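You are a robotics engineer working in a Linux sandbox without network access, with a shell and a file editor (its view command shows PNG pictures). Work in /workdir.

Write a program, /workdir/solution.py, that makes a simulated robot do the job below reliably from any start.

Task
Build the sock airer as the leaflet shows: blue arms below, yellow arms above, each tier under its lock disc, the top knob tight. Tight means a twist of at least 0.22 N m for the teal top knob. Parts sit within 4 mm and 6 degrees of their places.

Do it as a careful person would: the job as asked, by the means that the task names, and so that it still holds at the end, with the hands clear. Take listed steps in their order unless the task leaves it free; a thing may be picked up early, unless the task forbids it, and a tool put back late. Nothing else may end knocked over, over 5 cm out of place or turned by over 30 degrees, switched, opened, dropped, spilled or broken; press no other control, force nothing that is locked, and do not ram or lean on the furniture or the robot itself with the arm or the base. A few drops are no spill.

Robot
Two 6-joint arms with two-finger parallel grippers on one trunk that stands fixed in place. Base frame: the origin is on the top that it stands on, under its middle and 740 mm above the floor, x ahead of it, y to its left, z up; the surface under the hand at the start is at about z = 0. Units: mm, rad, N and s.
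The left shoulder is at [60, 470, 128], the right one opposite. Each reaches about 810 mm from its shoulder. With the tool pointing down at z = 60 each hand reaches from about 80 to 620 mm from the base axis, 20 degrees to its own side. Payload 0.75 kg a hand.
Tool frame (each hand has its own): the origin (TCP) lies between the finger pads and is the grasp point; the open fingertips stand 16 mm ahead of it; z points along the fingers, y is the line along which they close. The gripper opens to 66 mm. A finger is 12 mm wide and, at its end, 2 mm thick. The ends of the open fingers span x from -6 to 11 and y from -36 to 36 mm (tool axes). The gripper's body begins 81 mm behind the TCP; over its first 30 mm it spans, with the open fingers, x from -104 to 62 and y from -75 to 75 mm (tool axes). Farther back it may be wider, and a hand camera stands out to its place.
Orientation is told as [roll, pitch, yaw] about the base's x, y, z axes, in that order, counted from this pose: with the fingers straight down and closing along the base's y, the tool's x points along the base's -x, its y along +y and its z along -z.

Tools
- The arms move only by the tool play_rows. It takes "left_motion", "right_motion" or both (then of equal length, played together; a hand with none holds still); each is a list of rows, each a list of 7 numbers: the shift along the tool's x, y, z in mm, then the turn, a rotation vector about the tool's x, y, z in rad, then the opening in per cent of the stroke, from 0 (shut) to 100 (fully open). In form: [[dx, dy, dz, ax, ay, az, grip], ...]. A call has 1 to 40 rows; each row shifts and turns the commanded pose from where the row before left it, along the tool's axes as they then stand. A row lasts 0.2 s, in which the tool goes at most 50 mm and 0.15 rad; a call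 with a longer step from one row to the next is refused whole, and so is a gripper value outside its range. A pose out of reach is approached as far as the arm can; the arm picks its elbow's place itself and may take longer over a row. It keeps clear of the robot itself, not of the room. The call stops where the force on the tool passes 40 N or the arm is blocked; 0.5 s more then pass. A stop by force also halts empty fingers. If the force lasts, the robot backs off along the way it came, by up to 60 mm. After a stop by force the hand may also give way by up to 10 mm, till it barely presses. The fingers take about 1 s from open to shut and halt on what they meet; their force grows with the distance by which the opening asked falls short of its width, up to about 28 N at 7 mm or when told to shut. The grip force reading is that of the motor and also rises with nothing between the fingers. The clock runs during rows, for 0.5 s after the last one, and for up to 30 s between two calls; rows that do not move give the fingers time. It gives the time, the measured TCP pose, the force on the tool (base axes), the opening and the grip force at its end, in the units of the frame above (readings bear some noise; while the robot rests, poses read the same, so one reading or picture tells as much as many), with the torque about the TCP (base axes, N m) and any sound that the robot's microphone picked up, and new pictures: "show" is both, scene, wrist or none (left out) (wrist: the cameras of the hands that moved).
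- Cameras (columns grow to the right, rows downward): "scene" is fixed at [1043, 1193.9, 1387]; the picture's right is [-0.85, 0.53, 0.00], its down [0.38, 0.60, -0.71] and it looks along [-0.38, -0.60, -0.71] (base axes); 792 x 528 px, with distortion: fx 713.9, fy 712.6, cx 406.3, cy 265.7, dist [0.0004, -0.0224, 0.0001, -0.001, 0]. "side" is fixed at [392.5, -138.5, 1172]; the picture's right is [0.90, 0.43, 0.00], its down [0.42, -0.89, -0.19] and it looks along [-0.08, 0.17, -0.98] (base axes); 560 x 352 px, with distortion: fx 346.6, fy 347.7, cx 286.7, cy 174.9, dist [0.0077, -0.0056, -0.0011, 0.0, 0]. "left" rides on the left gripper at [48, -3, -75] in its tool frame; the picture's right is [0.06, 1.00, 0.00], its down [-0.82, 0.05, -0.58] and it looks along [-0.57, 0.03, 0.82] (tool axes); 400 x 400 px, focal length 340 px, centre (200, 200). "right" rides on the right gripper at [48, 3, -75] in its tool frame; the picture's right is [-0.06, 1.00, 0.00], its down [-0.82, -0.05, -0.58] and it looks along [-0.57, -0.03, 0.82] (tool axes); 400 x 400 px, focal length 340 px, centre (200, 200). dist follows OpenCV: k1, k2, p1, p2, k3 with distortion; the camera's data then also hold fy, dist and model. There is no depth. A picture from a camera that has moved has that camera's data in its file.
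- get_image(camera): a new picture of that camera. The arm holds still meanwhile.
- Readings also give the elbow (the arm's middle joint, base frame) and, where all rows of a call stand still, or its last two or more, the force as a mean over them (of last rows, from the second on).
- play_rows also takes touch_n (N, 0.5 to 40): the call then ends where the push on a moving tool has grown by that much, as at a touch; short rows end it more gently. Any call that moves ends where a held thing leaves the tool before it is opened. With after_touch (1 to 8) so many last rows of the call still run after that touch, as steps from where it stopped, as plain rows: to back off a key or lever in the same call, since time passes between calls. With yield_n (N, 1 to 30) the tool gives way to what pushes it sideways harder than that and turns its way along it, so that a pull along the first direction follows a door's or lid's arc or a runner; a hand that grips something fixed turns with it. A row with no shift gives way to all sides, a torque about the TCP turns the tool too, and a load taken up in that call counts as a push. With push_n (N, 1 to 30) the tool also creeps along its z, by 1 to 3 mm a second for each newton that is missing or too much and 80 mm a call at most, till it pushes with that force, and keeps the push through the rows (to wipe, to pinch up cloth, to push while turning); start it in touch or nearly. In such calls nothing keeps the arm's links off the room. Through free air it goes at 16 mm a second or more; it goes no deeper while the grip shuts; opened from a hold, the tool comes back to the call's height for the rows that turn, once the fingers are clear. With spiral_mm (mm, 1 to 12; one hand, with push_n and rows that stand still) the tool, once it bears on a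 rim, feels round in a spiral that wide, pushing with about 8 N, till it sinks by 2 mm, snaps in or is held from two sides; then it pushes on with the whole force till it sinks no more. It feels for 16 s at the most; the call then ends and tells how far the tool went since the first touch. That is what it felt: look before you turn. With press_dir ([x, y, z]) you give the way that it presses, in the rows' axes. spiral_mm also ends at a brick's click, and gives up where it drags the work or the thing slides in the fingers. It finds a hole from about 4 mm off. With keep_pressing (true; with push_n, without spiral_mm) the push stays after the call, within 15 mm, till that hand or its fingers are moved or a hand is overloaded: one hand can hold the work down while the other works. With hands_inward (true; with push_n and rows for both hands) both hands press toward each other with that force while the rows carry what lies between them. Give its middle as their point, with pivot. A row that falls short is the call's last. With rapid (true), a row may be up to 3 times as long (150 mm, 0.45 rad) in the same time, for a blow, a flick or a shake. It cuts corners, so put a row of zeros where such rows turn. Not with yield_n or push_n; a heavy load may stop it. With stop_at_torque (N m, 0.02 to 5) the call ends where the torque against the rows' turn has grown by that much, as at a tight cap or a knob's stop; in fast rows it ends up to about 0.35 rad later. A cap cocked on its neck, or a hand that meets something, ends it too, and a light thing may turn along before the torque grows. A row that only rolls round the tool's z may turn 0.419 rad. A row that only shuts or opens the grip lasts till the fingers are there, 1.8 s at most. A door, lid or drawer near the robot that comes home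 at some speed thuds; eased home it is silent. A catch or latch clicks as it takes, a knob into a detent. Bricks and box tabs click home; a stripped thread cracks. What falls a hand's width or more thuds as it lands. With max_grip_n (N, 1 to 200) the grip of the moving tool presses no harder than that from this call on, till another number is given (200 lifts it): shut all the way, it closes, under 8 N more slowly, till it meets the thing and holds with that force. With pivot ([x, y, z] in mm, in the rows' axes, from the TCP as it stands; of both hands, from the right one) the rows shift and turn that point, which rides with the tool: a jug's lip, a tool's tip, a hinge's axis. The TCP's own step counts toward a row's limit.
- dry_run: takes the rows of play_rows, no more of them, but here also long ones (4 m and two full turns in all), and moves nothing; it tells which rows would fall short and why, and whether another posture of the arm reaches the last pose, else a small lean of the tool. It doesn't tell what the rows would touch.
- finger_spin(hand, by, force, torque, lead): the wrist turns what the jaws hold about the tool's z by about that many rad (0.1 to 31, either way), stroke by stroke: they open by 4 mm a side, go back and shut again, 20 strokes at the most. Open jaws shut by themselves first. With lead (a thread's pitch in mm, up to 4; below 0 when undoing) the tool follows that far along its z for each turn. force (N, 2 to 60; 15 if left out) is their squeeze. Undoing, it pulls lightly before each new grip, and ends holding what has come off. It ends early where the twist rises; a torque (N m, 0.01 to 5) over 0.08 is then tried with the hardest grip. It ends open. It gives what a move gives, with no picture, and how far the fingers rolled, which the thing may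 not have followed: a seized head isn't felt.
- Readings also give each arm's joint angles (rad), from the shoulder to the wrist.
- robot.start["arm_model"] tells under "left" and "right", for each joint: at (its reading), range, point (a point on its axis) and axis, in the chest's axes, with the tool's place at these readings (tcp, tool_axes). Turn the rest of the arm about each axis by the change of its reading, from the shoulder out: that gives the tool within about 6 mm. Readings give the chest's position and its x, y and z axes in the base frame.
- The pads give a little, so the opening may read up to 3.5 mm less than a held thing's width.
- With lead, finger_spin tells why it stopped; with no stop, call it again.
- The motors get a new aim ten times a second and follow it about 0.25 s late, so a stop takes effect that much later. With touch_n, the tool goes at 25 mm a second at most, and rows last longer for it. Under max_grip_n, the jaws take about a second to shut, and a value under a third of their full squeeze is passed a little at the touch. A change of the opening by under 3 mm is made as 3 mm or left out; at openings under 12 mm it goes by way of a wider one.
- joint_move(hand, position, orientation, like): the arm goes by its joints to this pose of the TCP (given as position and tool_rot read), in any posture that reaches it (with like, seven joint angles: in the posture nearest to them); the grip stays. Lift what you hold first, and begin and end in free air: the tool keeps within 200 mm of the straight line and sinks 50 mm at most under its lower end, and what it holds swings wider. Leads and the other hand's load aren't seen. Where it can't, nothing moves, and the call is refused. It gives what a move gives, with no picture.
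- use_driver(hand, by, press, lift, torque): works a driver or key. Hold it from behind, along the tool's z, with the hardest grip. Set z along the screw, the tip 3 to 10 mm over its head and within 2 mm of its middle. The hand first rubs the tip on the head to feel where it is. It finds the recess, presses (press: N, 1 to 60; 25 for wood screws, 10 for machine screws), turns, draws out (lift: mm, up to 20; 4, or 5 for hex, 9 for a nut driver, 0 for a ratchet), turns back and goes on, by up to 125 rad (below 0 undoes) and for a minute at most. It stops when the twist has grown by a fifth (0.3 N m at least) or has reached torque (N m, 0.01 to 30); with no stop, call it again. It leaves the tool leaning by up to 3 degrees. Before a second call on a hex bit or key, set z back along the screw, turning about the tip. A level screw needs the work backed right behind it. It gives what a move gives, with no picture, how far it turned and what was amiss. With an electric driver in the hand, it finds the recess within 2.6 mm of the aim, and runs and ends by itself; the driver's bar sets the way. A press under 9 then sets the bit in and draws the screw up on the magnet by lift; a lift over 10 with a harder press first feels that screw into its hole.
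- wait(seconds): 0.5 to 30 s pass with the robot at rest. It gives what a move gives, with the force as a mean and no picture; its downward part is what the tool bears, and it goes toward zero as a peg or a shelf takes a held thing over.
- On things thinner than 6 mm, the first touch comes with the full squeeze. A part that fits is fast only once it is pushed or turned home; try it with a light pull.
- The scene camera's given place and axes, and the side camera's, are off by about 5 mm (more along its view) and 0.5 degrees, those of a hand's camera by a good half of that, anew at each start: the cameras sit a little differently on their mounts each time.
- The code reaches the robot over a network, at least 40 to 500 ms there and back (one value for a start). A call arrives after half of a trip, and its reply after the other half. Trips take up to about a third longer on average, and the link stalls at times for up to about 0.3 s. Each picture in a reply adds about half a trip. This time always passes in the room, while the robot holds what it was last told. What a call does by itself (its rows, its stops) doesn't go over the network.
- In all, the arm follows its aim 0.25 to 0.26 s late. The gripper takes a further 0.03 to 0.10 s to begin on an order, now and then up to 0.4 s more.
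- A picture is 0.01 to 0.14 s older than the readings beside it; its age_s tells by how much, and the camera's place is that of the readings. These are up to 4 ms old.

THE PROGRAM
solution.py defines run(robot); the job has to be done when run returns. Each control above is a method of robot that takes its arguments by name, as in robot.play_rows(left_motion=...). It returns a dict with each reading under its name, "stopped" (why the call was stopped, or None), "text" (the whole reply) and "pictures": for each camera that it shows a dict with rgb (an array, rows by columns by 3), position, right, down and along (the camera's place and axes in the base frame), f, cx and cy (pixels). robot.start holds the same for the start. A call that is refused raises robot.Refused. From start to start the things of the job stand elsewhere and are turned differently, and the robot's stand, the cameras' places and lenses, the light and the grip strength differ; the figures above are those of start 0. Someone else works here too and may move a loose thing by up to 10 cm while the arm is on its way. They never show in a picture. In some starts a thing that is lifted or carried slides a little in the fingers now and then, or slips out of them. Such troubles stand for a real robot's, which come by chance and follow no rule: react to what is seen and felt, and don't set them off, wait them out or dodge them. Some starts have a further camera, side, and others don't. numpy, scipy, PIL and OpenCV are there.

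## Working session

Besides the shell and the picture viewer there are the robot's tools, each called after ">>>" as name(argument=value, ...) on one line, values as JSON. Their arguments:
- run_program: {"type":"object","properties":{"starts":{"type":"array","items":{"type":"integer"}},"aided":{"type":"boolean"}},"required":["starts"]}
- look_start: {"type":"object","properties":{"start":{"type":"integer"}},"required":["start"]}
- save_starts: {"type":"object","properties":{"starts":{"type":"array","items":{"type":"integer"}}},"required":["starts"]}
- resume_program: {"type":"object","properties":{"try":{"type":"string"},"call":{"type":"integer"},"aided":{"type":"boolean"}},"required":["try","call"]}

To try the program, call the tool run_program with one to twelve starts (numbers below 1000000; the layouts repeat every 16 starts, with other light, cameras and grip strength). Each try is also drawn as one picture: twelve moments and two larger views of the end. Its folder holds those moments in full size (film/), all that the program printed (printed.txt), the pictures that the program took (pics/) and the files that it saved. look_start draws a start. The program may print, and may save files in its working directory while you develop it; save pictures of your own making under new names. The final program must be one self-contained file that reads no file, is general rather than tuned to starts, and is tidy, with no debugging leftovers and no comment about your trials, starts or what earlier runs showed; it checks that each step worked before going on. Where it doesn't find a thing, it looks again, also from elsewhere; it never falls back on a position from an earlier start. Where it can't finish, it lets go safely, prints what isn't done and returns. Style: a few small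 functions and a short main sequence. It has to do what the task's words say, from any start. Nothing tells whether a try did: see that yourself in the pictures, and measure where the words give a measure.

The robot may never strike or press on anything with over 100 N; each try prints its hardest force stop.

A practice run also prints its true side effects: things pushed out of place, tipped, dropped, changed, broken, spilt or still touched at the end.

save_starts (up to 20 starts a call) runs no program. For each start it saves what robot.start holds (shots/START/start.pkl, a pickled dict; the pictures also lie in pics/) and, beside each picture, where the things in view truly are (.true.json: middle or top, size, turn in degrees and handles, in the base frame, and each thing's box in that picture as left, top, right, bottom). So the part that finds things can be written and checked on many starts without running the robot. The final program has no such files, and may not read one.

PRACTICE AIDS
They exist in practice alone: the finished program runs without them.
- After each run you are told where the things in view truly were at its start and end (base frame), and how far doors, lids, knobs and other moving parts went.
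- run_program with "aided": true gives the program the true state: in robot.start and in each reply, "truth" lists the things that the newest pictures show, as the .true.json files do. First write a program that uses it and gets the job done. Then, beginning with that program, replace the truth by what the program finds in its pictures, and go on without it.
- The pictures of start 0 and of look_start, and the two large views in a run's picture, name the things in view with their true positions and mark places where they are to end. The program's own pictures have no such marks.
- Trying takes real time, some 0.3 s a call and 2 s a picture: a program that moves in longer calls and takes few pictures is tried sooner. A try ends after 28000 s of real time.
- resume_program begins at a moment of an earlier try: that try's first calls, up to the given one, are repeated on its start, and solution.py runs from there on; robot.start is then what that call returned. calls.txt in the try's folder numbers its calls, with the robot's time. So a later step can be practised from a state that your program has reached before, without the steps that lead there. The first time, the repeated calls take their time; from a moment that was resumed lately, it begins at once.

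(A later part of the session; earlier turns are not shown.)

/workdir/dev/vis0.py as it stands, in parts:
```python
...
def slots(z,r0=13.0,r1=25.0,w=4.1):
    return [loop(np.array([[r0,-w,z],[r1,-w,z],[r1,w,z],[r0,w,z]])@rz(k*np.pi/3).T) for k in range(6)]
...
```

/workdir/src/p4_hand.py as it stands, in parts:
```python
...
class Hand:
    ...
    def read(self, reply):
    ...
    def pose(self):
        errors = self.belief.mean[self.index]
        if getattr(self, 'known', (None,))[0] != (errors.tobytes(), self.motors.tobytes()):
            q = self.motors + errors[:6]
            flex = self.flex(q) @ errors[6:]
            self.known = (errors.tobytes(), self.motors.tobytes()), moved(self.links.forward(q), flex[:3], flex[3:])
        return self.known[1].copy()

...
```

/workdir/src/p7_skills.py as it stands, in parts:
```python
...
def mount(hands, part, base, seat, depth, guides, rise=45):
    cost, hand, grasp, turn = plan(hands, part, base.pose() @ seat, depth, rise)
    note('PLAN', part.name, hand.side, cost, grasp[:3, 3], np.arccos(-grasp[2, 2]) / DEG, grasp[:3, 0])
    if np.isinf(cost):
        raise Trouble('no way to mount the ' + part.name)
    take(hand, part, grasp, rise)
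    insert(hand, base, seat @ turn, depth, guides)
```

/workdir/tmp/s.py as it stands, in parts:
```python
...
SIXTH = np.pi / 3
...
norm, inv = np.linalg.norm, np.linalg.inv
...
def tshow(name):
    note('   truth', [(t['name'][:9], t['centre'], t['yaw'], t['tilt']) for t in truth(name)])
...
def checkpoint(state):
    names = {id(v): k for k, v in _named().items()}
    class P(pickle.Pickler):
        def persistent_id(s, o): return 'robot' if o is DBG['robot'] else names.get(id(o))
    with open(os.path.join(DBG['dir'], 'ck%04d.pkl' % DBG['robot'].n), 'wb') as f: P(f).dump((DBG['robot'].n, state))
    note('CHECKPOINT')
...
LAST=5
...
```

```bash
cd /workdir && cat src/p6_find.py src/p7_skills.py
```

```text
# ---------------------------------------------------------------- finding the parts

TABLE = np.array([[-110, -600], [540, 620]])
SWEEP = [(200, 0, 0, 10), (390, 70, 70, 10), (340, 330, -60, 0), (270, 500, 140, 20), (190, 260, 0, 15), (10, 220, 100, 0)]
CELL = 2.0


def likeness(view, colour):
    """How well each pixel has this colour, from 0 to 1."""
    def rise(value, low, high):
        return np.clip((value - low) / (high - low), 0, 1)

    r, g, b = np.moveaxis(view.image + 1, -1, 0)
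    hue = (g - b) / np.maximum(r - b, 12)
    view.camera.tints.append(np.median(np.r_[hue[(r > 1.25 * b) & (hue < 0.62) & (r > 60)], 0.45]))
    hue = hue - np.percentile(view.camera.tints, 30)
    return {'pale': rise(b / r, 0.74, 0.86) * rise(b / r, 1.45, 1.3) * rise(g, 50, 70),
            'teal': rise(g / r, 1.1, 1.3) * rise(b / g, 1.18, 1.08),
            'blue': rise(b / r, 1.15, 1.35) * rise(b / g, 1.05, 1.15),
            'yellow': rise(hue, 0.14, 0.28) * rise((g - b) / r, 0.15, 0.25) * rise(r / g, 0.9, 1),
            'wood': rise(hue, 0.04, 0.1) * rise(b / r, 0.8, 0.72)}[colour].astype(np.float32)


def scan(view, shape, rest):
    """Poses, like rest but for place and yaw, where the picture has the shape's colour and size, and whether it shows it all."""
    solid, eye = shape.solids[0], view.camera.pose()
    middle = apply(rest, solid.middle)
    floor = np.stack(np.meshgrid(*[np.arange(*span, CELL) for span in TABLE.T], [middle[2] + solid.half[2] / 2], indexing='ij'), -1)[:, :, 0]
    pixels = view.project(floor, eye)
    shown = clear_of(view.mask, pixels).astype(np.float32)
    colour = view.sample(pixels, likeness(view, shape.colour)) * shown
    steps = np.arange(-(count := int((norm(solid.half[:2]) + solid.radius + 14) / CELL)), count + 1) * CELL
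    patch = np.stack(np.meshgrid(steps, steps, [0], indexing='ij'), -1)[:, :, 0]
    scores, whole, yaws = [], [], [0.0] if solid.radius else np.arange(0, np.pi, 4 * DEG)
    for yaw in yaws:
        out = Solid(-solid.half - 99 * Z, solid.half + 99 * Z, solid.radius).distance(patch @ spin(2, yaw))
        core, band = ((a / a.sum()).astype(np.float32) for a in (out < 0, (out > 2) & (out < 12)))
        inner, outer, inner_shown, outer_shown = (cv2.filter2D(a, -1, k, borderType=0) for a in (colour, shown) for k in (core, band))
        scores.append((inner - outer * inner_shown / (outer_shown + 0.01)) / np.sqrt(inner_shown.clip(0.3)))
        whole.append(outer_shown > (0.985 if shape.period > np.pi else 0.7))
    best, found = np.max(scores, 0), []
    peaks = np.argwhere((best > 0.4) & (best == cv2.dilate(best, np.ones((13, 13)))))
    for i, j in sorted(peaks, key=lambda peak: -best[tuple(peak)])[:8]:
        k = np.argmax([score[i, j] for score in scores])
        found.append((best[i, j], pose(floor[i, j] * [1, 1, 0], yaws[k] * Z) @ pose(-middle * [1, 1, 0]) @ rest, whole[k][i, j]))
    return found


def middle_of(shape, T):
    return apply(T, shape.solids[0].middle)


def vacant(belief, shape, T):
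    """Whether the middle of a shape at this pose is clear of all that is known."""
    middle = middle_of(shape, T)
    column = middle + np.outer([-20, 0, 20], Z) * (middle[2] > 25)
    return all(other.shape.distance(apply(inv(other.pose()), column)).min() > (-1 if other.shape is ROOM else 14)
               for other in belief.things + belief.fixtures[:1])


def poles_seen(view, holder, poles):
    """Tries both ways in which the poles may stand on their holder."""
    belief, tries = view.belief, []
    start = belief.mean, belief.cov
    for side in (35, -35):
        belief.mean, belief.cov = (a.copy() for a in start)
        for pole in poles:
            pole.put(pose((side if pole.shape is LONG_POLE else -side, 0, 16)), spread([0.7, 0.7, 0.2], [0.2, 0.2, 3]), holder)
        view.see(poles, 0.4, 6)
        tries.append((min(pole.score[0] for pole in poles), belief.mean, belief.cov, [pole.base for pole in poles]))
    worse, better = sorted(tries, key=lambda t: t[0])
    if better[0] < max(0.45, worse[0] + 0.15):
        belief.mean, belief.cov = start
        return False
    _, belief.mean, belief.cov, bases = better
    for pole, base in zip(poles, bases):
        pole.base = base
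    belief.things += poles
    return True


def discover(view, parts):
    """Looks in the picture for those of the parts whose place is not known; returns places worth a better look."""
    belief, leads = view.belief, []
    poles = [part for part in parts if not part.shape.colour]
    for shape in dict.fromkeys(part.shape for part in parts if part.shape.colour):
        missing = [part for part in parts if part.shape is shape and part not in belief.things]
        for score, T, whole in scan(view, shape, pose(50 * Z * (shape.period > np.pi))) if missing else ():
            if missing and vacant(belief, shape, T):
                missing[0].put(T, spread([40, 40, 0.3], [0.3, 0.3, {0: 0, SIXTH: 20}.get(shape.period, 3)]))
                if whole and view.see(missing[:1], 0.55 if shape is HOLDER else 0.62, 12) and (shape is not HOLDER or poles_seen(view, missing[0], poles)):
                    belief.things.append(missing.pop(0))
                else:
                    leads.append((score, shape, T))
    return leads


def glance(hands, point, *how):
    """A picture of a point by the nearer hand that can take it, with all known things in it measured."""
    for hand in sorted(hands, key=lambda hand: norm(hand.links.shoulder - point)):
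        try:
            view = look_at(hand, point, *how)
        except Trouble:
            continue
        view.see([thing for thing in hand.belief.things if thing.shape.colour])
        return view
    return None


def search(hands, parts):
    """Looks over the table, and then closer at all that may be a part, till the place of each part is known."""
    belief, leads, visited = hands[0].belief, [], []
    spots = [(hand, np.array([x, side * y, 0.0]), side * turn * DEG, slant * DEG) for hand, side in zip(hands, (1, -1)) for x, y, turn, slant in SWEEP]
    while missing := [part for part in parts if part not in belief.things]:
        leads = [(score - 0.3 * sum(norm(middle_of(shape, T) - point) < 30 for point in visited), shape, T) for score, shape, T in leads
                 if any(part.shape is shape for part in missing) and vacant(belief, shape, T)]
        if spots:
            hand, point, turn, slant = spots.pop(0)
            view = glance([hand], point, 380, slant, np.arctan2(*(point - hand.links.shoulder)[1::-1]) + turn)
        elif leads and len(visited) < 30:
            _, shape, T = leads.pop(int(np.argmax([lead[0] for lead in leads])))
            again = sum(norm(middle_of(shape, T) - point) < 30 for point in visited)
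            visited.append(middle_of(shape, T))
            high = shape is HOLDER
            view = glance(hands, visited[-1] + 70 * high * Z, 330, 20 * DEG * (high or again > 0), CHANCE.uniform(0, 7) if again else None)
        else:
            raise Trouble('cannot find the ' + ', '.join(part.name for part in missing))
        leads += discover(view, parts) if view else []


def orient(hands, arms):
    """Turns each arm's frame so that it begins at the end under which the tab is seen."""
    for arm in arms:
        for attempt in range(6):
            if abs(arm.vote) < 0.3:
                heading = yaw_of(arm.pose()) + np.pi / 2 + np.pi * attempt
                view = glance(hands, middle_of(arm.shape, arm.pose()), 350, 35 * DEG, heading)
                for other in arms if view else ():
                    other.vote += tab_vote(view, other)
        if abs(arm.vote) < 0.3:
            raise Trouble('cannot tell the ends of a %s apart' % arm.name)
    for arm in arms:
        if arm.vote < 0:
            arm.put(arm.pose() @ pose(2 * arm.shape.solids[0].middle * X, np.pi * Z), spread([1, 1, 0.3], 0.3))
            arm.vote *= -1


def tab_vote(view, arm):
    """Sets the arm's ends by a picture from its side, and tells how much more its first end looks like the tab than the other does."""
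    T, eye, bar = arm.pose(), view.camera.pose(), arm.shape.solids[0]
    sight, shifts = unit(apply(inv(T), eye[:3, 3]) - bar.middle), np.arange(-14, 14.1)
    ends = np.array([(side * (bar.half[0] + out), 0, 5) for out in (-4, -2, 2, 4) for side in (-1, 1)]) + bar.middle
    pixels = view.project(apply(T, ends + shifts[:, None, None] * X), eye)
    if arm.score[0] < 0.45 or abs(sight[1]) < 0.4 or not clear_of(view.mask, pixels[8:-8]).all():
        return 0.0
    fits = view.sample(pixels, likeness(view, arm.shape.colour)) @ np.repeat([1, -1], 4)
    shift = shifts[fits > fits.max() - 0.5].mean()
    if abs(shift) > 2:
        arm.put(T := T @ pose(shift * X), spread([1.5, 1, 0.3], 0.3))
    tab = np.array([(x, 3.7 * np.sign(sight[1]), z) for x in (-2, 0, 2) for z in (-14, -12, -10)])
    patches = [tab, tab * [-1, 1, 1] + 2 * bar.middle * X, tab * [9, 1.2, 0] + bar.middle - Z]
    tones = np.log(view.sample(view.project(apply(T, patches), eye)).mean(1) + 8)
    first, other = norm((tones - 0.8 * tones.mean(1, keepdims=True))[:2] - (tones[2] - 0.8 * tones[2].mean()), axis=1)
    return (other - first) / (other + first + 0.1)

# ---------------------------------------------------------------- taking and placing

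PAD = np.array([3, 0, 12.0])
LEANS = np.array([-30, -20, -10, 0, 10, 20, 30, 40, 50]) * DEG


def raised(T, height):
    T = np.array(T)
    T[..., 2, 3] += height
    return T


def copies(shape):
    """The turns that leave a shape as it was."""
    return np.array([pose(turn=angle * Z) for angle in np.arange(0, 6.28, shape.period or 15 * DEG)])


def grasps(shape):
    """Ways to hold a shape: the tool's poses in its frame, and what each costs."""
    arm = shape.period > np.pi
    yaws = (np.pi, 0) if arm else np.arange(4) * 15 * DEG if shape is HUB else (SIXTH / 2,)
    poses, costs = [], []
    for out, yaw, lean in itertools.product((16, 24, 34, 46, 60) if arm else (0,), yaws, LEANS):
        height = shape.grip if arm else max(shape.grip, 1.2 + 4.5 * np.cos(lean) + 5.1 * abs(np.sin(lean)))
        poses.append(pose((out, 0, height), tool_turn(yaw, lean)) @ pose(-PAD))
        costs.append(2 * (lean - 0.15) ** 2 + out / 40 + 0.4 * (arm and yaw == 0))
    return np.array(poses), np.array(costs)


def opening_for(shape):
    return min(66, shape.width + 18)


def ease(hand, part, T, heights, opening, least, skip=()):
    """For each grasp: the least strain of holding the part at T and above it, and the turn of the part that gives it."""
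    turns, poses = copies(part.shape), grasps(part.shape)[0]
    tools = (T @ turns[:, None] @ poses).reshape(-1, 4, 4)
    cost = np.zeros(len(tools))
    for height in heights:
        ok = np.isfinite(cost)
        cost[ok] += strain(hand, raised(tools[ok], height), opening, least, skip=(part, *skip), load=False) / len(heights)
    cost = cost.reshape(len(turns), -1)
    return cost.min(0), turns[cost.argmin(0)]


def plan(hands, part, goal, depth, rise):
    """The best hand and grasp for taking a part to a goal, with their cost and the turn of the goal that goes with them."""
    poses, costs = grasps(part.shape)
    plans = []
    for hand in hands:
        at_start, start_turns = ease(hand, part, part.pose(), (5, rise), opening_for(part.shape), 3)
        at_goal, goal_turns = ease(hand, part, goal, (5, depth + 20), min(66, part.shape.width + 8), 2)
        k = np.argmin(total := costs + at_start + at_goal)
        plans.append((total[k], hand, start_turns[k] @ poses[k], goal_turns[k] @ inv(start_turns[k])))
    return min(plans, key=lambda plan: plan[0])


def confirm(view, part, doubt, wide, about=np.eye(4)):
    """Measures a part that should be in view, with a wider search if it does not fit well at once."""
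    part.loosen(doubt, about)
    if view.see([part], 0.72):
        return True
    part.loosen(wide, about)
    return bool(view.see([part], 0.5))


def take(hand, part, grasp, rise):
    """Looks at a part from close by, grips it and lifts it."""
    turns = part.shape.period > 0
    hand.opening = 66
    travel(hand, raised(part.pose() @ grasp, max(rise, 60)))
    for height in (28, 14):
        if not confirm(hand.look(), part, spread([1, 1, 0.1], [0.1, 0.1, turns]), spread([4, 4, 0.3], [0.3, 0.3, 12 * turns])):
            raise Trouble('the %s is not where it was' % part.name)
        hand.opening = opening_for(part.shape)
        hand.reach(raised(part.pose() @ grasp, height), 1.5)
    hand.reach(part.pose() @ grasp, 1.3, 8, PAD, 1)
    show(hand, 'at grasp', part.pose() @ grasp)
    hand.grip(0)
    if abs(hand.width - part.shape.width) > 3:
        raise Trouble('the fingers missed the %s' % part.name)
    part.hold = grasp @ pose(PAD)
    miss = inv(hand.pose() @ pose(PAD)) @ part.pose() @ part.hold
    part.put(pose(PAD + miss[:3, 3] * [1, 0, 1], turn_of(miss) * Y) @ inv(part.hold), spread([0.7, 0.3, 0.7], [0.4, 0.5, 0.7]), hand, part.hold)
    hand.held = part
    hand.glide(raised(hand.pose(), rise), 15)
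    show(hand, 'lifted')
    check_hold(hand, hand.look())


def check_hold(hand, view):
    """Measures how the held part sits between the fingers."""
    part, was = hand.held, hand.held.local()
    if abs(hand.width - part.shape.width) > 3.5 or not confirm(view, part, spread([0.3, 0, 0.3], [0, 0.2, 0]), spread([5, 0.5, 5], [0.5, 8, 1]), part.hold):
        raise Trouble('lost hold of the ' + part.name)
    d = inv(was @ part.hold) @ part.local() @ part.hold; note('HOLD', part.name, d[:3, 3], turn_of(d) / DEG)


def peek(hand, T, thing):
    """A picture from a pose near T at which the held part hides little of the thing."""
    part, yaw = hand.held, np.arctan2(T[1, 0], T[0, 0])
    solids = [] if part.shape is DISH else part.shape.solids
    mask = hand.camera.cover(hand.fingers() + [apply(part.local(), solid.skin) for solid in solids])
    shifts = np.array(list(itertools.product(np.arange(-60, 31, 10), np.arange(-50, 51, 10), (0, 20, 45, 80))), float)
    poses = np.array([moved(T, shift) for shift in shifts @ spin(2, yaw).T])
    eyes, points = poses @ hand.camera.local(), apply(thing.pose(), thing.shape.edges[-1][:, :3])
    shown = clear_of(mask, hand.camera.project(points, eyes))
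    if part.shape is DISH:
        for z in (0, 30):
            shown &= through(poses @ part.local() @ pose(z * Z), eyes, points) < 15
    cost = strain(hand, poses, hand.width, 6) + 5 * (1 - shown.mean(1)) + norm(shifts, axis=1) / 60
    if np.isinf(cost.min()):
        raise Trouble('no place to look from')
    note('peek', shifts[cost.argmin()], shown.mean(1)[cost.argmin()])
    travel(hand, poses[cost.argmin()])
    return hand.look()


def through(planes, eyes, points):
    """How far from each plane's origin the line from its eye to each point passes through it."""
    back = inv(planes)
    eyes, points = (back @ eyes)[:, None, :3, 3], points @ back[:, :3, :3].swapaxes(1, 2) + back[:, None, :3, 3]
    return norm(eyes + (points - eyes) * eyes[..., 2:] / (eyes - points)[..., 2:], axis=-1)


def let_go(hand, rise):
    hand.held = None
    hand.grip(min(66, hand.width + 9))
    hand.glide(raised(hand.pose(), rise), 12)


def lower(hand, goal, depth):
    """Lowers the held part from above its guides, wriggling where it sticks; returns how far above the goal it has stopped."""
    back, tip = inv(hand.held.local()), apply(hand.held.local(), hand.held.shape.skin.min(0) * Z * (hand.held.shape.period > np.pi) / 2)

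    def height():
        return hand.miss(goal @ back, tip)[2]

    for level in (depth + 14, depth + 8, depth + 3):
        hand.reach(raised(goal, level) @ back, 0.6 if level < depth + 5 else 3, 6, tip)
        note('   level', level, hand.miss(raised(goal, level) @ back, tip))
    wriggles = 0
    while level > -3 and wriggles < 3:
        level = max(min(level, height()) - (8 if level > depth - 14 else 20), -3)
        hand.glide(raised(goal, level) @ back, 5)
        note('   level %.1f' % level, hand.miss(raised(goal, level) @ back, tip), hand.force)
        while height() > max(level + 4.5, 3) and wriggles < 3:
            wriggles, level, angles = wriggles + 1, height() - 6, np.linspace(0, 4 * np.pi, 17)[1:]
            swing = np.sin(angles / 4) * (0.8 + 0.7 * wriggles)
            hand.follow([moved(goal, [s * np.cos(a), s * np.sin(a), level], s * np.sin(1.5 * a) * 2 * DEG * Z) @ back for a, s in zip(angles, swing)])
            note('   WRIGGLE %.1f' % level, hand.miss(raised(goal, level) @ back, tip), hand.force)
    return height()


def insert(hand, base, seat, depth, guides):
    """Puts the held part onto its seat on the base; it first meets the guides at this depth above the seat."""
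    part = hand.held
    for attempt in range(4):
        above = raised(base.pose() @ seat, depth + 20) @ inv(part.local())
        view = peek(hand, above, guides[0])
        check_hold(hand, view)
        if not confirm(view, guides[0], spread([0.3, 0.3, 0.1], [0.2, 0.2, 0.5]), spread([3, 3, 0.5], [0.5, 0.5, 8])):
            raise Trouble('cannot see the ' + guides[0].name)
        view.see(guides[1:], 0.6)
        travel(hand, raised(base.pose() @ seat, depth + 20) @ inv(part.local()))
        left = lower(hand, base.pose() @ seat, depth)
        if left < 3:
            break
        hand.glide(raised(hand.pose(), depth + 20 - left), 6)
    else:
        raise Trouble('the %s does not go in' % part.name)
    note('SEATED', part.name, left, attempt)
    hand.look().see([part])
    droop = pose(9 * X, 4 * DEG * Y) @ pose(-9 * X) if part.shape.period > np.pi else np.eye(4)
    part.put(seat @ droop, spread([0.5, 0.5, 0.7], [0.5, 1.5 if part.shape.period > np.pi else 0.5, 2 * (part.shape.period > 0)]), base)
    let_go(hand, max(depth + 10, 50))
    hand.look().see([part] + guides)
    d = inv(seat) @ part.local(); note('RESULT', part.name, d[:3, 3], turn_of(d) / DEG)


def mount(hands, part, base, seat, depth, guides, rise=45):
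    cost, hand, grasp, turn = plan(hands, part, base.pose() @ seat, depth, rise)
    note('PLAN', part.name, hand.side, cost, grasp[:3, 3], np.arccos(-grasp[2, 2]) / DEG, grasp[:3, 0])
    if np.isinf(cost):
        raise Trouble('no way to mount the ' + part.name)
    take(hand, part, grasp, rise)
    insert(hand, base, seat @ turn, depth, guides)
```

```bash
cd /workdir && for f in dev/build.sh dev/ck.sh dev/ns.sh dev/dbg.py dev/ex10.py dev/replay.py dev/lib.py dev/mont.py dev/crop.py tmp/site.py; do echo "=== $f"; cat $f; done; ls runs/013_start15 runs/013_start1 shots start0 start0/pics
```

```text
=== dev/build.sh
#!/bin/bash
# build.sh extra files...
cd /workdir; cat src/p*.py > solution.py
for f in "$@"; do cat dev/$f >> solution.py; done
python3 -m py_compile solution.py
=== dev/ck.sh
#!/bin/bash
# ck.sh exfile checkpoint|None extra
cd /workdir; bash dev/build.sh dbg.py $1
if [ "$2" = None ]; then echo "CK=None" >> solution.py; else echo "CK='/workdir/runs/$2.pkl'" >> solution.py; fi
echo "$3" >> solution.py
=== dev/ns.sh
cut -d' ' -f2- $1 | tr '\n' ' ' | sed 's/see left//g; s/see right//g; s/---/\n/g; s/,[0-9.]*mm,[0-9.]*d//g' | tr -s ' '
=== dev/dbg.py

# ---- development hooks
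import pickle, os, time, zlib
np.set_printoptions(precision=2, suppress=True, linewidth=200)
DBG = {'n': 0, 'dir': '.', 'robot': None}
def note(*a):
    with open(os.path.join(DBG['dir'], 'notes.txt'), 'a') as f: print('[%d]' % (DBG['robot'].n if DBG['robot'] else 0), *a, file=f)
class Recorder:
    def __init__(s, robot):
        s.r = robot; s.start = robot.start; s.Refused = robot.Refused; s.n = 0; s.truth = robot.start.get('truth'); DBG['robot'] = s
        s.dump(('start', {}, robot.start))
    def dump(s, item):
        if isinstance(s.r, Replay): return
        with open('rec.pkl', 'ab') as f: pickle.dump(item, f)
    def __getattr__(s, name):
        if name.startswith('__'): raise AttributeError(name)
        def call(**kw):
            try: r = getattr(s.r, name)(**kw)
            except s.Refused as e:
                s.dump((name, kw, 'REFUSED ' + str(e))); note('REFUSED', name, e); raise
            s.n += 1; s.dump((name, kw, r)); s.truth = r.get('truth', s.truth)
            extra = [l for l in r['text'].split('\n') if not l.startswith(('time_s', 'left_', 'right_', 'chest', 'taken', 'stops so far')) and 'joints allow' not in l]
            if extra: note('   >>', extra)
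            return r
        return call
def records(path):
    out = []
    with open(path, 'rb') as f:
        while True:
            try: out.append(pickle.load(f))
            except EOFError: return out
class Replay:
    class Refused(Exception): pass
    def __init__(s, path): s.L = records(path); s.start = s.L[0][2]; s.i = 0
    def __getattr__(s, name):
        if name.startswith('__'): raise AttributeError(name)
        def call(**kw):
            s.i += 1
            if s.i >= len(s.L) or s.L[s.i][0] != name: raise SystemExit('replay ends at %d: %s' % (s.i, name))
            r = s.L[s.i][2]
            if isinstance(r, str): raise s.Refused(r)
            return r
        return call
def overlay(v, things, k=2):
    im = cv2.resize(v.rgb[..., ::-1], None, fx=k, fy=k, interpolation=cv2.INTER_CUBIC)
    for b, c in things:
        for u in v.outline(b)[1]: cv2.circle(im, tuple(np.round(((u + 0.5) * k - 0.5) * 16).astype(int)), 13, c, -1, cv2.LINE_AA, 4)
    return im
_see = View.see
def see(v, things, *a, **k):
    things = list(things); before = [inv(v.camera.pose()) @ t.pose() for t in things]
    seen = _see(v, things, *a, **k)
    note('see', v.camera.name, *['%s%s(%.2f,%d,%.1fmm,%.1fd)' % ('' if t in seen else '!', t.name, *getattr(t, 'score', (0, 0)), gap(b, inv(v.camera.pose()) @ t.pose())[0], gap(b, inv(v.camera.pose()) @ t.pose())[1] / DEG) for t, b in zip(things, before) if getattr(t, 'score', (0, 0))[1] > 0])
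    v.shown = getattr(v, 'shown', {}); v.shown.update({t: (0, 0, 255) if t in seen else (255, 0, 255) for t in things})
    v.tag = getattr(v, 'tag', DBG['robot'].n if DBG['robot'] else 0)
    cv2.imwrite(os.path.join(DBG['dir'], 'v%04d_%s.jpg' % (v.tag, v.camera.name)), overlay(v, v.shown.items()), [1, 85])
    return seen
View.see = see
def show(h, tag='', T=None):
    P = h.pose(); e = ''
    if T is not None: e = 'err %s %s' % (P[:3, 3] - T[:3, 3], turn_of(P @ inv(T)) / DEG)
    note(tag, h.side, 't', h.reply['time_s'], P[:3, 3], e, 'F', h.force, 'T', h.torque, 'w', h.width)
def truth(name=None):
    return [t for t in DBG['robot'].truth or [] if name is None or name in t['name']]
def tshow(name):
    note('   truth', [(t['name'][:9], t['centre'], t['yaw'], t['tilt']) for t in truth(name)])
def down(yaw, tilt=0.):
    return pose(turn=yaw * Z)[:3, :3] @ pose(turn=-tilt * Y)[:3, :3] @ DOWN
import io
def _named(): return {k: v for k, v in globals().items() if isinstance(v, (Shape, type)) and k[0] != '_'}
def checkpoint(state):
    names = {id(v): k for k, v in _named().items()}
    class P(pickle.Pickler):
        def persistent_id(s, o): return 'robot' if o is DBG['robot'] else names.get(id(o))
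    with open(os.path.join(DBG['dir'], 'ck%04d.pkl' % DBG['robot'].n), 'wb') as f: P(f).dump((DBG['robot'].n, state))
    note('CHECKPOINT')
def restore(path, robot=None):
    class U(pickle.Unpickler):
        def persistent_load(s, k): return robot if k == 'robot' else globals()[k]
    n, state = U(open(path, 'rb')).load()
    if robot is not None: robot.n = n
    return state
=== dev/ex10.py
def setup(robot):
    B=Belief(); L,R=hands=[Hand(robot,B,s) for s in ('left','right')]; L.other,R.other=R,L
    parts=[Thing(B,n,s,np.eye(4),spread(0,0)) for n,s,k in (('foot',FOOT,1),('dish',DISH,1),('hub',HUB,2),('disc',DISC,2),('knob',KNOB,1),('blue',BLUE_ARM,6),('yellow',YELLOW_ARM,6),('holder',HOLDER,1),('long',LONG_POLE,1),('short',SHORT_POLE,1)) for _ in range(k)]
    for p in parts: p.vote=0.
    B.fixtures=[Fixture(ROOM),Fixture(Shape([],[Solid((-150,-650,0),(600,650,205))]))]
    for h in hands: h.jump(moved(h.pose(),[0,0,270-h.pose()[2,3]]))
    for h in hands: park(h)
    search(hands,parts)
    B.fixtures.pop()
    for s in (BLUE_ARM,YELLOW_ARM): orient(hands,[p for p in parts if p.shape is s])
    return B,hands,parts
def run(robot):
    robot=Recorder(robot)
    if CK: B,hands,parts=restore(CK,robot)
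    else: B,hands,parts=setup(robot); checkpoint((B,hands,parts))
    foot,dish,hub,hub2,disc,disc2,knob=parts[:7]; blue=parts[7:13]; yellow=parts[13:19]; holder,long,short=parts[19:]
    steps=[(dish,foot,pose(20*Z),42,[foot]),(long,foot,pose(32*Z),29.5,[foot,dish]),(hub,long,pose(115*Z),74,[long])]
    steps+=[(blue[k],hub,pose(turn=k*SIXTH*Z)@pose((18.85,0,24)),20,[hub,long]) for k in range(6)]
    steps+=[(disc,long,pose(149*Z),40,[long,hub])]
    try:
        for s in steps[:LAST]:
            if s[0].parent is s[1]: continue
            mount(hands,*s); checkpoint((B,hands,parts)); tshow(s[0].name)
    except Trouble as e: print(e)
=== dev/replay.py
import sys
run_dir=sys.argv[1]; src=open(sys.argv[2] if len(sys.argv)>2 else '/workdir/solution.py').read()
exec(compile(src,'solution.py','exec')); DBG['dir']='/workdir/tmp'; open('/workdir/tmp/notes.txt','w')
run(Replay(run_dir+'/rec.pkl'))
=== dev/lib.py
import glob,sys,pickle,os
for f in sorted(glob.glob('/workdir/src/p*.py'))+['/workdir/dev/dbg.py']: exec(compile(open(f).read(),f,'exec'))
DBG['dir']='/workdir/tmp'
def rect(v,T,xr,yr,k=6,grid=10):
    """rectify onto plane T (x right, y up)"""
    xs=np.arange(xr[0],xr[1],1/k); ys=np.arange(yr[1],yr[0],-1/k)
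    P=np.stack([*np.meshgrid(xs,ys),np.zeros((len(ys),len(xs)))],-1)
    u=v.project(apply(T,P),v.camera.pose()).astype(np.float32)
    im=cv2.remap(v.rgb[...,::-1].copy(),u[...,0],u[...,1],cv2.INTER_CUBIC)
    for x in range(int(np.ceil(xr[0]/grid))*grid,int(xr[1]),grid):
        c=int(round((x-xr[0])*k)); im[::4,c]=(0,255,255); cv2.putText(im,str(x),(c+1,10),0,0.35,(0,255,255),1)
    for y in range(int(np.ceil(yr[0]/grid))*grid,int(yr[1]),grid):
        c=min(int(round((yr[1]-y)*k)),len(im)-1); im[c,::4]=(0,255,255); cv2.putText(im,str(y),(1,c-2),0,0.35,(0,255,255),1)
    return im
def load_views_old(run):
    L=records(f'{run}/rec.pkl'); rp=Replay(f'{run}/rec.pkl')
    B=Belief(); H={s:Hand(rp,B,s) for s in ('left','right')}
    m,c=pickle.load(open(f'{run}/belief.pkl','rb')); n=len(B.mean); B.mean=m[:n]
    names=sorted(os.path.basename(f)[:-4] for f in glob.glob(f'{run}/pics/*.png'))[4:]
    views={}
    for i,(name,kw,r) in enumerate(L[1:]):
        if isinstance(r,str): continue
        if name!='get_image':
            for h in H.values(): h.motors=None; h.read(r)
        else:
            s=kw['camera']; cam=Thing.__new__(Thing); P=H[s].camera.pose(); cam.pose=(lambda P:lambda:P)(P); cam.belief=B; cam.name=s
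            v=View(r['pictures'][s],cam); v.hands={k:h.pose() for k,h in H.items()}; v.truth=r.get('truth'); v.width=H[s].width
            views[int(names[len(views)][:3])]=v
    return views
def side_plane(v,c):
    d=np.r_[(np.array(c)-v.camera.pose()[:3,3])[:2],0]; d=unit(d); x=np.cross(d,Z)
    return axes_pose(c,x,Z,-d)
def ring_scan(views,centres,rr,zz,k=8):
    out=[]
    for v,c in zip(views,centres):
        gx,gy=(cv2.Sobel(v.image,-1,*d) for d in ((1,0),(0,1))); m=finger_mask(v.rgb)
        S=np.zeros((len(zz),len(rr))); eye=v.camera.pose()
        for i,z in enumerate(zz):
            E=np.stack([ring(r,z,90) for r in rr]); P=E[...,:3]+c
            u=v.project(P,eye); a=unit(v.project(P+0.1*E[...,3:],eye)-u)
            g=norm(v.sample(u,gx)*a[...,1:]-v.sample(u,gy)*a[...,:1],axis=2)
            ok=((u>2)&(u<397)).all(-1)&(v.sample(u,m.astype(np.float32))<.1)
            S[i]=(np.sqrt(g)*ok).sum(1)/(ok.sum(1)+5)
        out.append(S)
    return out
def peaks(S,rr,zz,n=8):
    from scipy.ndimage import maximum_filter
    idx=np.argwhere(S==maximum_filter(S,7)); idx=sorted(idx,key=lambda p:-S[tuple(p)])[:n]
    return [(round(rr[j],2),round(zz[i],2),round(S[i,j],1)) for i,j in idx]
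=== dev/mont.py
import sys,cv2,numpy as np,os
def mont(files,out,cols=3,scale=1.0):
    ims=[cv2.imread(f) for f in files]
    ims=[cv2.resize(i,None,fx=scale,fy=scale,interpolation=cv2.INTER_CUBIC if scale>=1 else cv2.INTER_AREA) for i in ims]
    for i,f in zip(ims,files): cv2.putText(i,os.path.basename(f)[:-4],(3,12),0,0.45,(0,255,255),1)
    h=max(i.shape[0] for i in ims); w=max(i.shape[1] for i in ims)
    rows=-(-len(ims)//cols); M=np.zeros((rows*h,min(cols,len(ims))*w,3),np.uint8)
    for k,i in enumerate(ims): M[k//cols*h:k//cols*h+i.shape[0],k%cols*w:k%cols*w+i.shape[1]]=i
    cv2.imwrite(out,M)
if __name__=='__main__': mont(sys.argv[3:],'/workdir/tmp/a.png',int(sys.argv[1]),float(sys.argv[2]))
=== dev/crop.py
import sys,cv2,numpy as np
# usage: size cols file:cx,cy,half ...
S=int(sys.argv[1]); cols=int(sys.argv[2]); ims=[]
for a in sys.argv[3:]:
    f,b=a.split(':'); cx,cy,h=map(int,b.split(','))
    im=cv2.imread(f); k=S/(2*h)
    M=np.array([[k,0,-(cx-h)*k+(k-1)/2],[0,k,-(cy-h)*k+(k-1)/2]])
    ims.append(cv2.warpAffine(im,M,(S,S),flags=cv2.INTER_CUBIC))
while len(ims)%cols: ims.append(np.zeros_like(ims[0]))
cv2.imwrite('/workdir/tmp/a.png',np.vstack([np.hstack(ims[i:i+cols]) for i in range(0,len(ims),cols)]))
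=== tmp/site.py
exec(open('/workdir/dev/lib.py').read())
B,hands,parts=restore('runs/013_start15/ck0044.pkl')
foot,dish,hub,hub2,disc,disc2,knob=parts[:7]; blue=parts[7:13]; yellow=parts[13:19]; holder,long,short=parts[19:]
B.mean[:]=0; L,R=hands; z=spread(0,0)
def goalcost(h,p,goal,depth,vertical=False):
    G,c=grasps(p.shape); e,_=ease(h,p,goal,(5,depth+20),min(66,p.shape.width+8),2)
    lean=np.degrees(np.arcsin(G[:,2,0])); t=c+e+(99*(abs(lean)>1) if vertical else 0); k=t.argmin()
    return '%4.1f(%3.0f%s)'%(t[k],lean[k],('' if p.shape.period<4 else '%s%2.0f'%('+-'[int(G[k,0,0]>0)],(G[k]@pose(PAD))[0,3]))) if t[k]<50 else '  --  '
for x,y in eval(sys.argv[1]):
  for yaw in eval(sys.argv[2]):
    B.things=[]; out=[]
    def put(p,base,seat): p.put(seat,z,base); B.things.append(p)
    put(foot,None,pose((x,y,0),yaw*DEG*Z)); put(dish,foot,pose(22*Z)); put(long,foot,pose(34*Z)); 
    put(hub,long,pose(115*Z))
    for tier,H,h in ((blue,hub,R),(yellow,hub2,L)):
        seats=sorted([pose(turn=k*SIXTH*Z)@pose((18.85,0,24)) for k in range(6)],key=lambda s:-norm((H.pose()@s)[:3,3]-h.links.shoulder))
        for a,s in zip(tier,seats): out.append(goalcost(h,a,H.pose()@s,20)); put(a,H,s)
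        if tier is blue:
            out.append('| disc '+goalcost(R,disc,long.pose()@pose(150*Z),39)); put(disc,long,pose(150*Z)); out.append('short '+goalcost(L,short,long.pose()@pose(160*Z),29)); put(short,long,pose(160*Z))
            out.append('hub '+goalcost(R,hub2,short.pose()@pose(87*Z),56)+goalcost(L,hub2,short.pose()@pose(87*Z),56)+'\n            '); put(hub2,short,pose(87*Z))
    out.append('| disc '+goalcost(R,disc2,short.pose()@pose(122*Z),21)); put(disc2,short,pose(122*Z)); out.append('knob '+goalcost(L,knob,short.pose()@pose(132*Z),0,True)+goalcost(L,knob,short.pose()@pose(132*Z),11)+goalcost(R,knob,short.pose()@pose(132*Z),11))
    print('%3d %3d %3d '%(x,y,yaw),*out)
runs/013_start1:
calls.txt
ck0050.pkl
film
film.png
notes.txt
pics
printed.txt
rec.pkl
solution.py
v0006_left.jpg
v0009_left.jpg
v0012_left.jpg
v0014_left.jpg
v0016_left.jpg
v0019_left.jpg
v0022_right.jpg
v0025_right.jpg
v0028_right.jpg
v0030_right.jpg
v0032_right.jpg
v0035_right.jpg
v0038_left.jpg
v0041_right.jpg
v0043_right.jpg
v0046_left.jpg
v0048_left.jpg
v0050_left.jpg
v0054_right.jpg
v0056_right.jpg

runs/013_start15:
calls.txt
ck0044.pkl
film
film.png
notes.txt
pics
printed.txt
rec.pkl
solution.py
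v0006_left.jpg
v0009_left.jpg
v0012_left.jpg
v0014_left.jpg
v0016_left.jpg
v0019_left.jpg
v0022_right.jpg
v0025_right.jpg
v0028_right.jpg
v0030_right.jpg
v0032_right.jpg
v0035_right.jpg
v0037_right.jpg
v0039_right.jpg
v0041_right.jpg
v0044_left.jpg
v0048_right.jpg
v0050_right.jpg

shots:
0
1
10
11
12
13
14
15
2
3
4
5
6
7
8
9

start0:
pics

start0/pics:
000_left.json
000_left.png
000_right.json
000_right.png
000_scene.json
000_scene.png
000_side.json
000_side.png
```

View /workdir/start0/pics/000_scene.png

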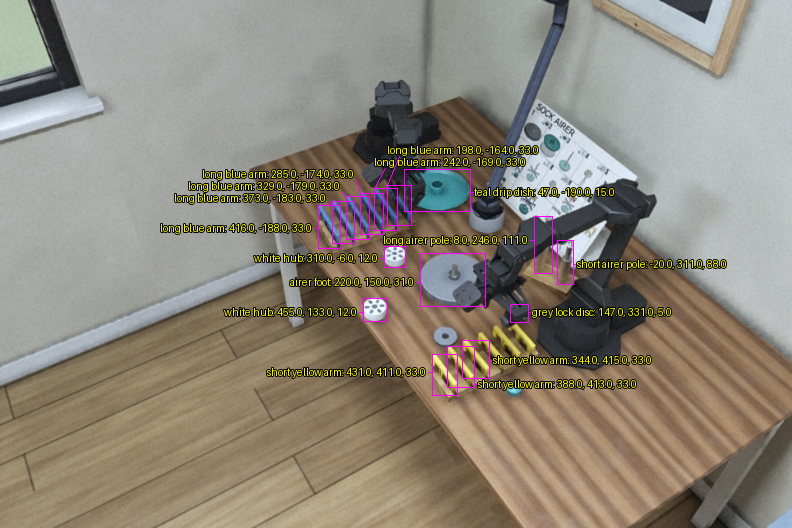

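```bash
cd /workdir && python3 - <<'E'
s=open('dev/ex10.py').read()
a=s.index("    steps=[(dish"); 
s=s[:a]+'''    def slots(H,h): return sorted([pose(turn=k*SIXTH*Z)@pose((18.85,0,24)) for k in range(6)],key=lambda s:-norm((H.pose()@s)[:3,3]-h.links.shoulder))
    def steps():
        yield dish,foot,pose(22*Z),40,[foot]
        yield long,foot,pose(34*Z),28,[foot,dish]
        yield hub,long,pose(115*Z),74,[long]
        for a,s in zip(blue,slots(hub,hands[1])): yield a,hub,s,20,[hub,long]
        yield disc,long,pose(150*Z),39,[long,hub]
        yield short,long,pose(160*Z),29,[long,disc]
        yield hub2,short,pose(87*Z),56,[short]
        for a,s in zip(yellow,slots(hub2,hands[0])): yield a,hub2,s,20,[hub2,short]
        yield disc2,short,pose(122*Z),21,[short,hub2]
    try:
        for s in itertools.islice(steps(),LAST):
            if s[0].parent is s[1]: continue
            mount(hands,*s); checkpoint((B,hands,parts)); tshow(s[0].name)
    except Trouble as e: print(e)
'''
open('dev/ex10.py','w').write(s)
E
bash dev/ck.sh ex10.py 013_start15/ck0044 LAST=5; tail -3 runs/013_start15/calls.txt; python3 - <<'E'
import json,glob
for k in range(16):
    d=json.load(open(glob.glob(f'/workdir/shots/{k}/pics/*scene.true.json')[0]))
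    L=d if isinstance(d,list) else d.get('things',d)
    print(k,[(t['name'][:12],[round(x) for x in t['centre'][:2]],round(t['yaw'])) for t in L if any(w in t['name'] for w in ('foot','dish','hub','disc','knob'))])
E
```

```text
48 219.0 s get_image
49 220.2 s play_rows
50 220.3 s get_image
0 [('airer foot', [220, 150], 90), ('teal drip di', [47, -190], -97), ('white hub', [310, -6], 55), ('grey lock di', [147, 331], -111), ('white hub', [455, 133], -144)]
1 [('airer foot', [179, 46], 78), ('teal drip di', [19, -203], 94), ('white hub', [396, 1], 166), ('grey lock di', [157, 233], 23), ('white hub', [385, 109], 62)]
2 [('airer foot', [176, 24], 177), ('teal drip di', [81, -254], 86), ('white hub', [452, -123], -20), ('grey lock di', [264, -171], 141), ('white hub', [490, 13], 8)]
3 [('airer foot', [222, 1], 180), ('teal drip di', [-1, -184], 82), ('white hub', [375, -45], 153), ('grey lock di', [365, 53], 77), ('white hub', [378, 150], 62)]
4 [('airer foot', [252, -30], -97), ('teal drip di', [-34, -266], 16), ('white hub', [427, -36], 179), ('grey lock di', [248, 134], 118), ('white hub', [419, 151], 116)]
5 [('airer foot', [233, 62], 92), ('teal drip di', [38, -234], 69), ('white hub', [410, -62], -19), ('grey lock di', [388, 123], 36), ('white hub', [221, -91], 108)]
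6 [('airer foot', [247, 58], -81), ('teal drip di', [-19, -225], 113), ('white hub', [339, -107], 152), ('grey lock di', [414, 10], -53), ('white hub', [160, 247], -88)]
7 [('airer foot', [220, 50], 90), ('teal drip di', [49, -245], 94), ('white hub', [436, -52], -97), ('grey lock di', [388, 81], -57), ('white hub', [354, -100], 174)]
8 [('airer foot', [197, 31], 87), ('teal drip di', [26, -220], 94), ('white hub', [411, -113], -56), ('grey lock di', [408, -7], -43), ('white hub', [400, 112], 144)]
9 [('airer foot', [185, 2], 96), ('teal drip di', [19, -232], -5), ('white hub', [276, -175], 141), ('grey lock di', [340, 35], 0), ('white hub', [360, -55], 1)]
10 [('airer foot', [186, 79], 95), ('teal drip di', [50, -187], 96), ('white hub', [392, -124], 70), ('grey lock di', [258, -130], 176), ('white hub', [432, 159], 107)]
11 [('airer foot', [229, 24], 93), ('teal drip di', [46, -206], 82), ('white hub', [411, 187], 111), ('grey lock di', [401, -54], -146), ('white hub', [419, 50], 85)]
12 [('airer foot', [198, -8], 77), ('teal drip di', [23, -256], 92), ('white hub', [353, -86], -86), ('grey lock di', [282, 149], -92), ('white hub', [401, 102], -145)]
13 [('airer foot', [216, 84], 89), ('teal drip di', [56, -196], 94), ('white hub', [334, -153], -94), ('grey lock di', [229, -67], 9), ('white hub', [387, -13], 58)]
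14 [('airer foot', [220, -50], 90), ('teal drip di', [34, -264], -90), ('white hub', [367, -127], 178), ('grey lock di', [241, 100], -126), ('white hub', [453, 6], -159)]
15 [('airer foot', [184, 75], 93), ('teal drip di', [62, -250], 86), ('white hub', [309, -110], -90), ('grey lock di', [409, 196], -140), ('white hub', [356, 82], -85)]
```

>>> resume_program(try="013_start15", call=44, aided=true)

```text
start 15: the program ran to its end; ended at 235 s after 14 calls; force stops 0; side effects: sa dish is still touched; picture: runs/017_start15/film.png
truly, at the start (base frame, mm): airer foot middle [184.0, 75.0, 31.0], turned 93.0 degrees; teal drip dish middle [62.0, -250.0, 15.0], turned 86.0 degrees; long airer pole middle [-2.0, 226.0, 111.0], turned 97.0 degrees; white hub middle [309.0, -110.0, 12.0], turned -90.0 degrees; long blue arm middle [453.0, -289.0, 33.0], turned 90.0 degrees; long blue arm middle [409.0, -290.0, 33.0], turned 90.0 degrees; long blue arm middle [365.0, -290.0, 33.0], turned 90.0 degrees; long blue arm middle [321.0, -290.0, 33.0], turned 90.0 degrees; long blue arm middle [277.0, -290.0, 33.0], turned 90.0 degrees; long blue arm middle [233.0, -291.0, 33.0], turned 90.0 degrees; grey lock disc middle [409.0, 196.0, 5.0], turned -140.0 degrees; short airer pole middle [-10.0, 295.0, 88.0], turned 97.0 degrees; white hub middle [356.0, 82.0, 12.0], turned -85.0 degrees; short yellow arm middle [453.0, 358.0, 33.0], turned 87.0 degrees; short yellow arm middle [409.0, 360.0, 33.0], turned 87.0 degrees; short yellow arm middle [365.0, 362.0, 33.0], turned 87.0 degrees
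truly, at the end (base frame, mm): airer foot middle [184.0, 75.0, 31.0], turned 93.0 degrees; teal drip dish middle [182.0, 78.0, 93.0], turned -60.0 degrees; long airer pole middle [-2.0, 226.0, 111.0], turned 97.0 degrees; white hub middle [309.0, -110.0, 12.0], turned -90.0 degrees; long blue arm middle [453.0, -289.0, 33.0], turned 90.0 degrees; long blue arm middle [409.0, -290.0, 33.0], turned 90.0 degrees; long blue arm middle [365.0, -290.0, 33.0], turned 90.0 degrees; long blue arm middle [321.0, -290.0, 33.0], turned 90.0 degrees; long blue arm middle [277.0, -290.0, 33.0], turned 90.0 degrees; long blue arm middle [233.0, -291.0, 33.0], turned 90.0 degrees; grey lock disc middle [409.0, 196.0, 5.0], turned -140.0 degrees; short airer pole middle [-10.0, 295.0, 88.0], turned 97.0 degrees; white hub middle [356.0, 82.0, 12.0], turned -85.0 degrees; short yellow arm middle [453.0, 358.0, 33.0], turned 87.0 degrees; short yellow arm middle [409.0, 360.0, 33.0], turned 87.0 degrees; short yellow arm middle [365.0, 362.0, 33.0], turned 87.0 degrees
cannot see the foot
```

```bash
cd /workdir && cat runs/017_start15/notes.txt; ls runs/017_start15; python3 dev/mont.py 2 0.6 runs/017_start15/v*.jpg
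```

```text
[44] PLAN dish right 0.14096434319391546 [ 0.    5.04 27.3 ] 10.000000000000012 [-0.   -0.98  0.17]
[47] see right dish(0.99,75,3.0mm,0.3d)
[50] see right dish(1.00,69,0.2mm,0.2d)
[52] at grasp right t 223.1 [  50.48 -246.08   27.43] err [ 0.1   0.99 -0.15] [ 0.1   0.07 -0.19] F [0.4 0.2 1.7] T [-0.09  0.04 -0.07] w 59.1
[54] lifted right t 226.5 [  50.5  -245.8    72.01]  F [ 0.   1.5 -4.4] T [ 0.09 -0.03  0.04] w 41.1
[55] see right dish(0.93,55,0.1mm,0.2d)
[55] HOLD dish [-0.08 -0.01  0.  ] [0.04 0.16 0.02]
[55] peek [0. 0. 0.] 1.0
[58] see right dish(0.96,54,0.0mm,0.0d)
[58] HOLD dish [-0.04 -0.   -0.02] [0.02 0.04 0.01]
[58] see right
[58] see right
calls.txt
film
film.png
notes.txt
pics
printed.txt
rec.pkl
solution.py
v0047_right.jpg
v0050_right.jpg
v0055_right.jpg
v0058_right.jpg
```

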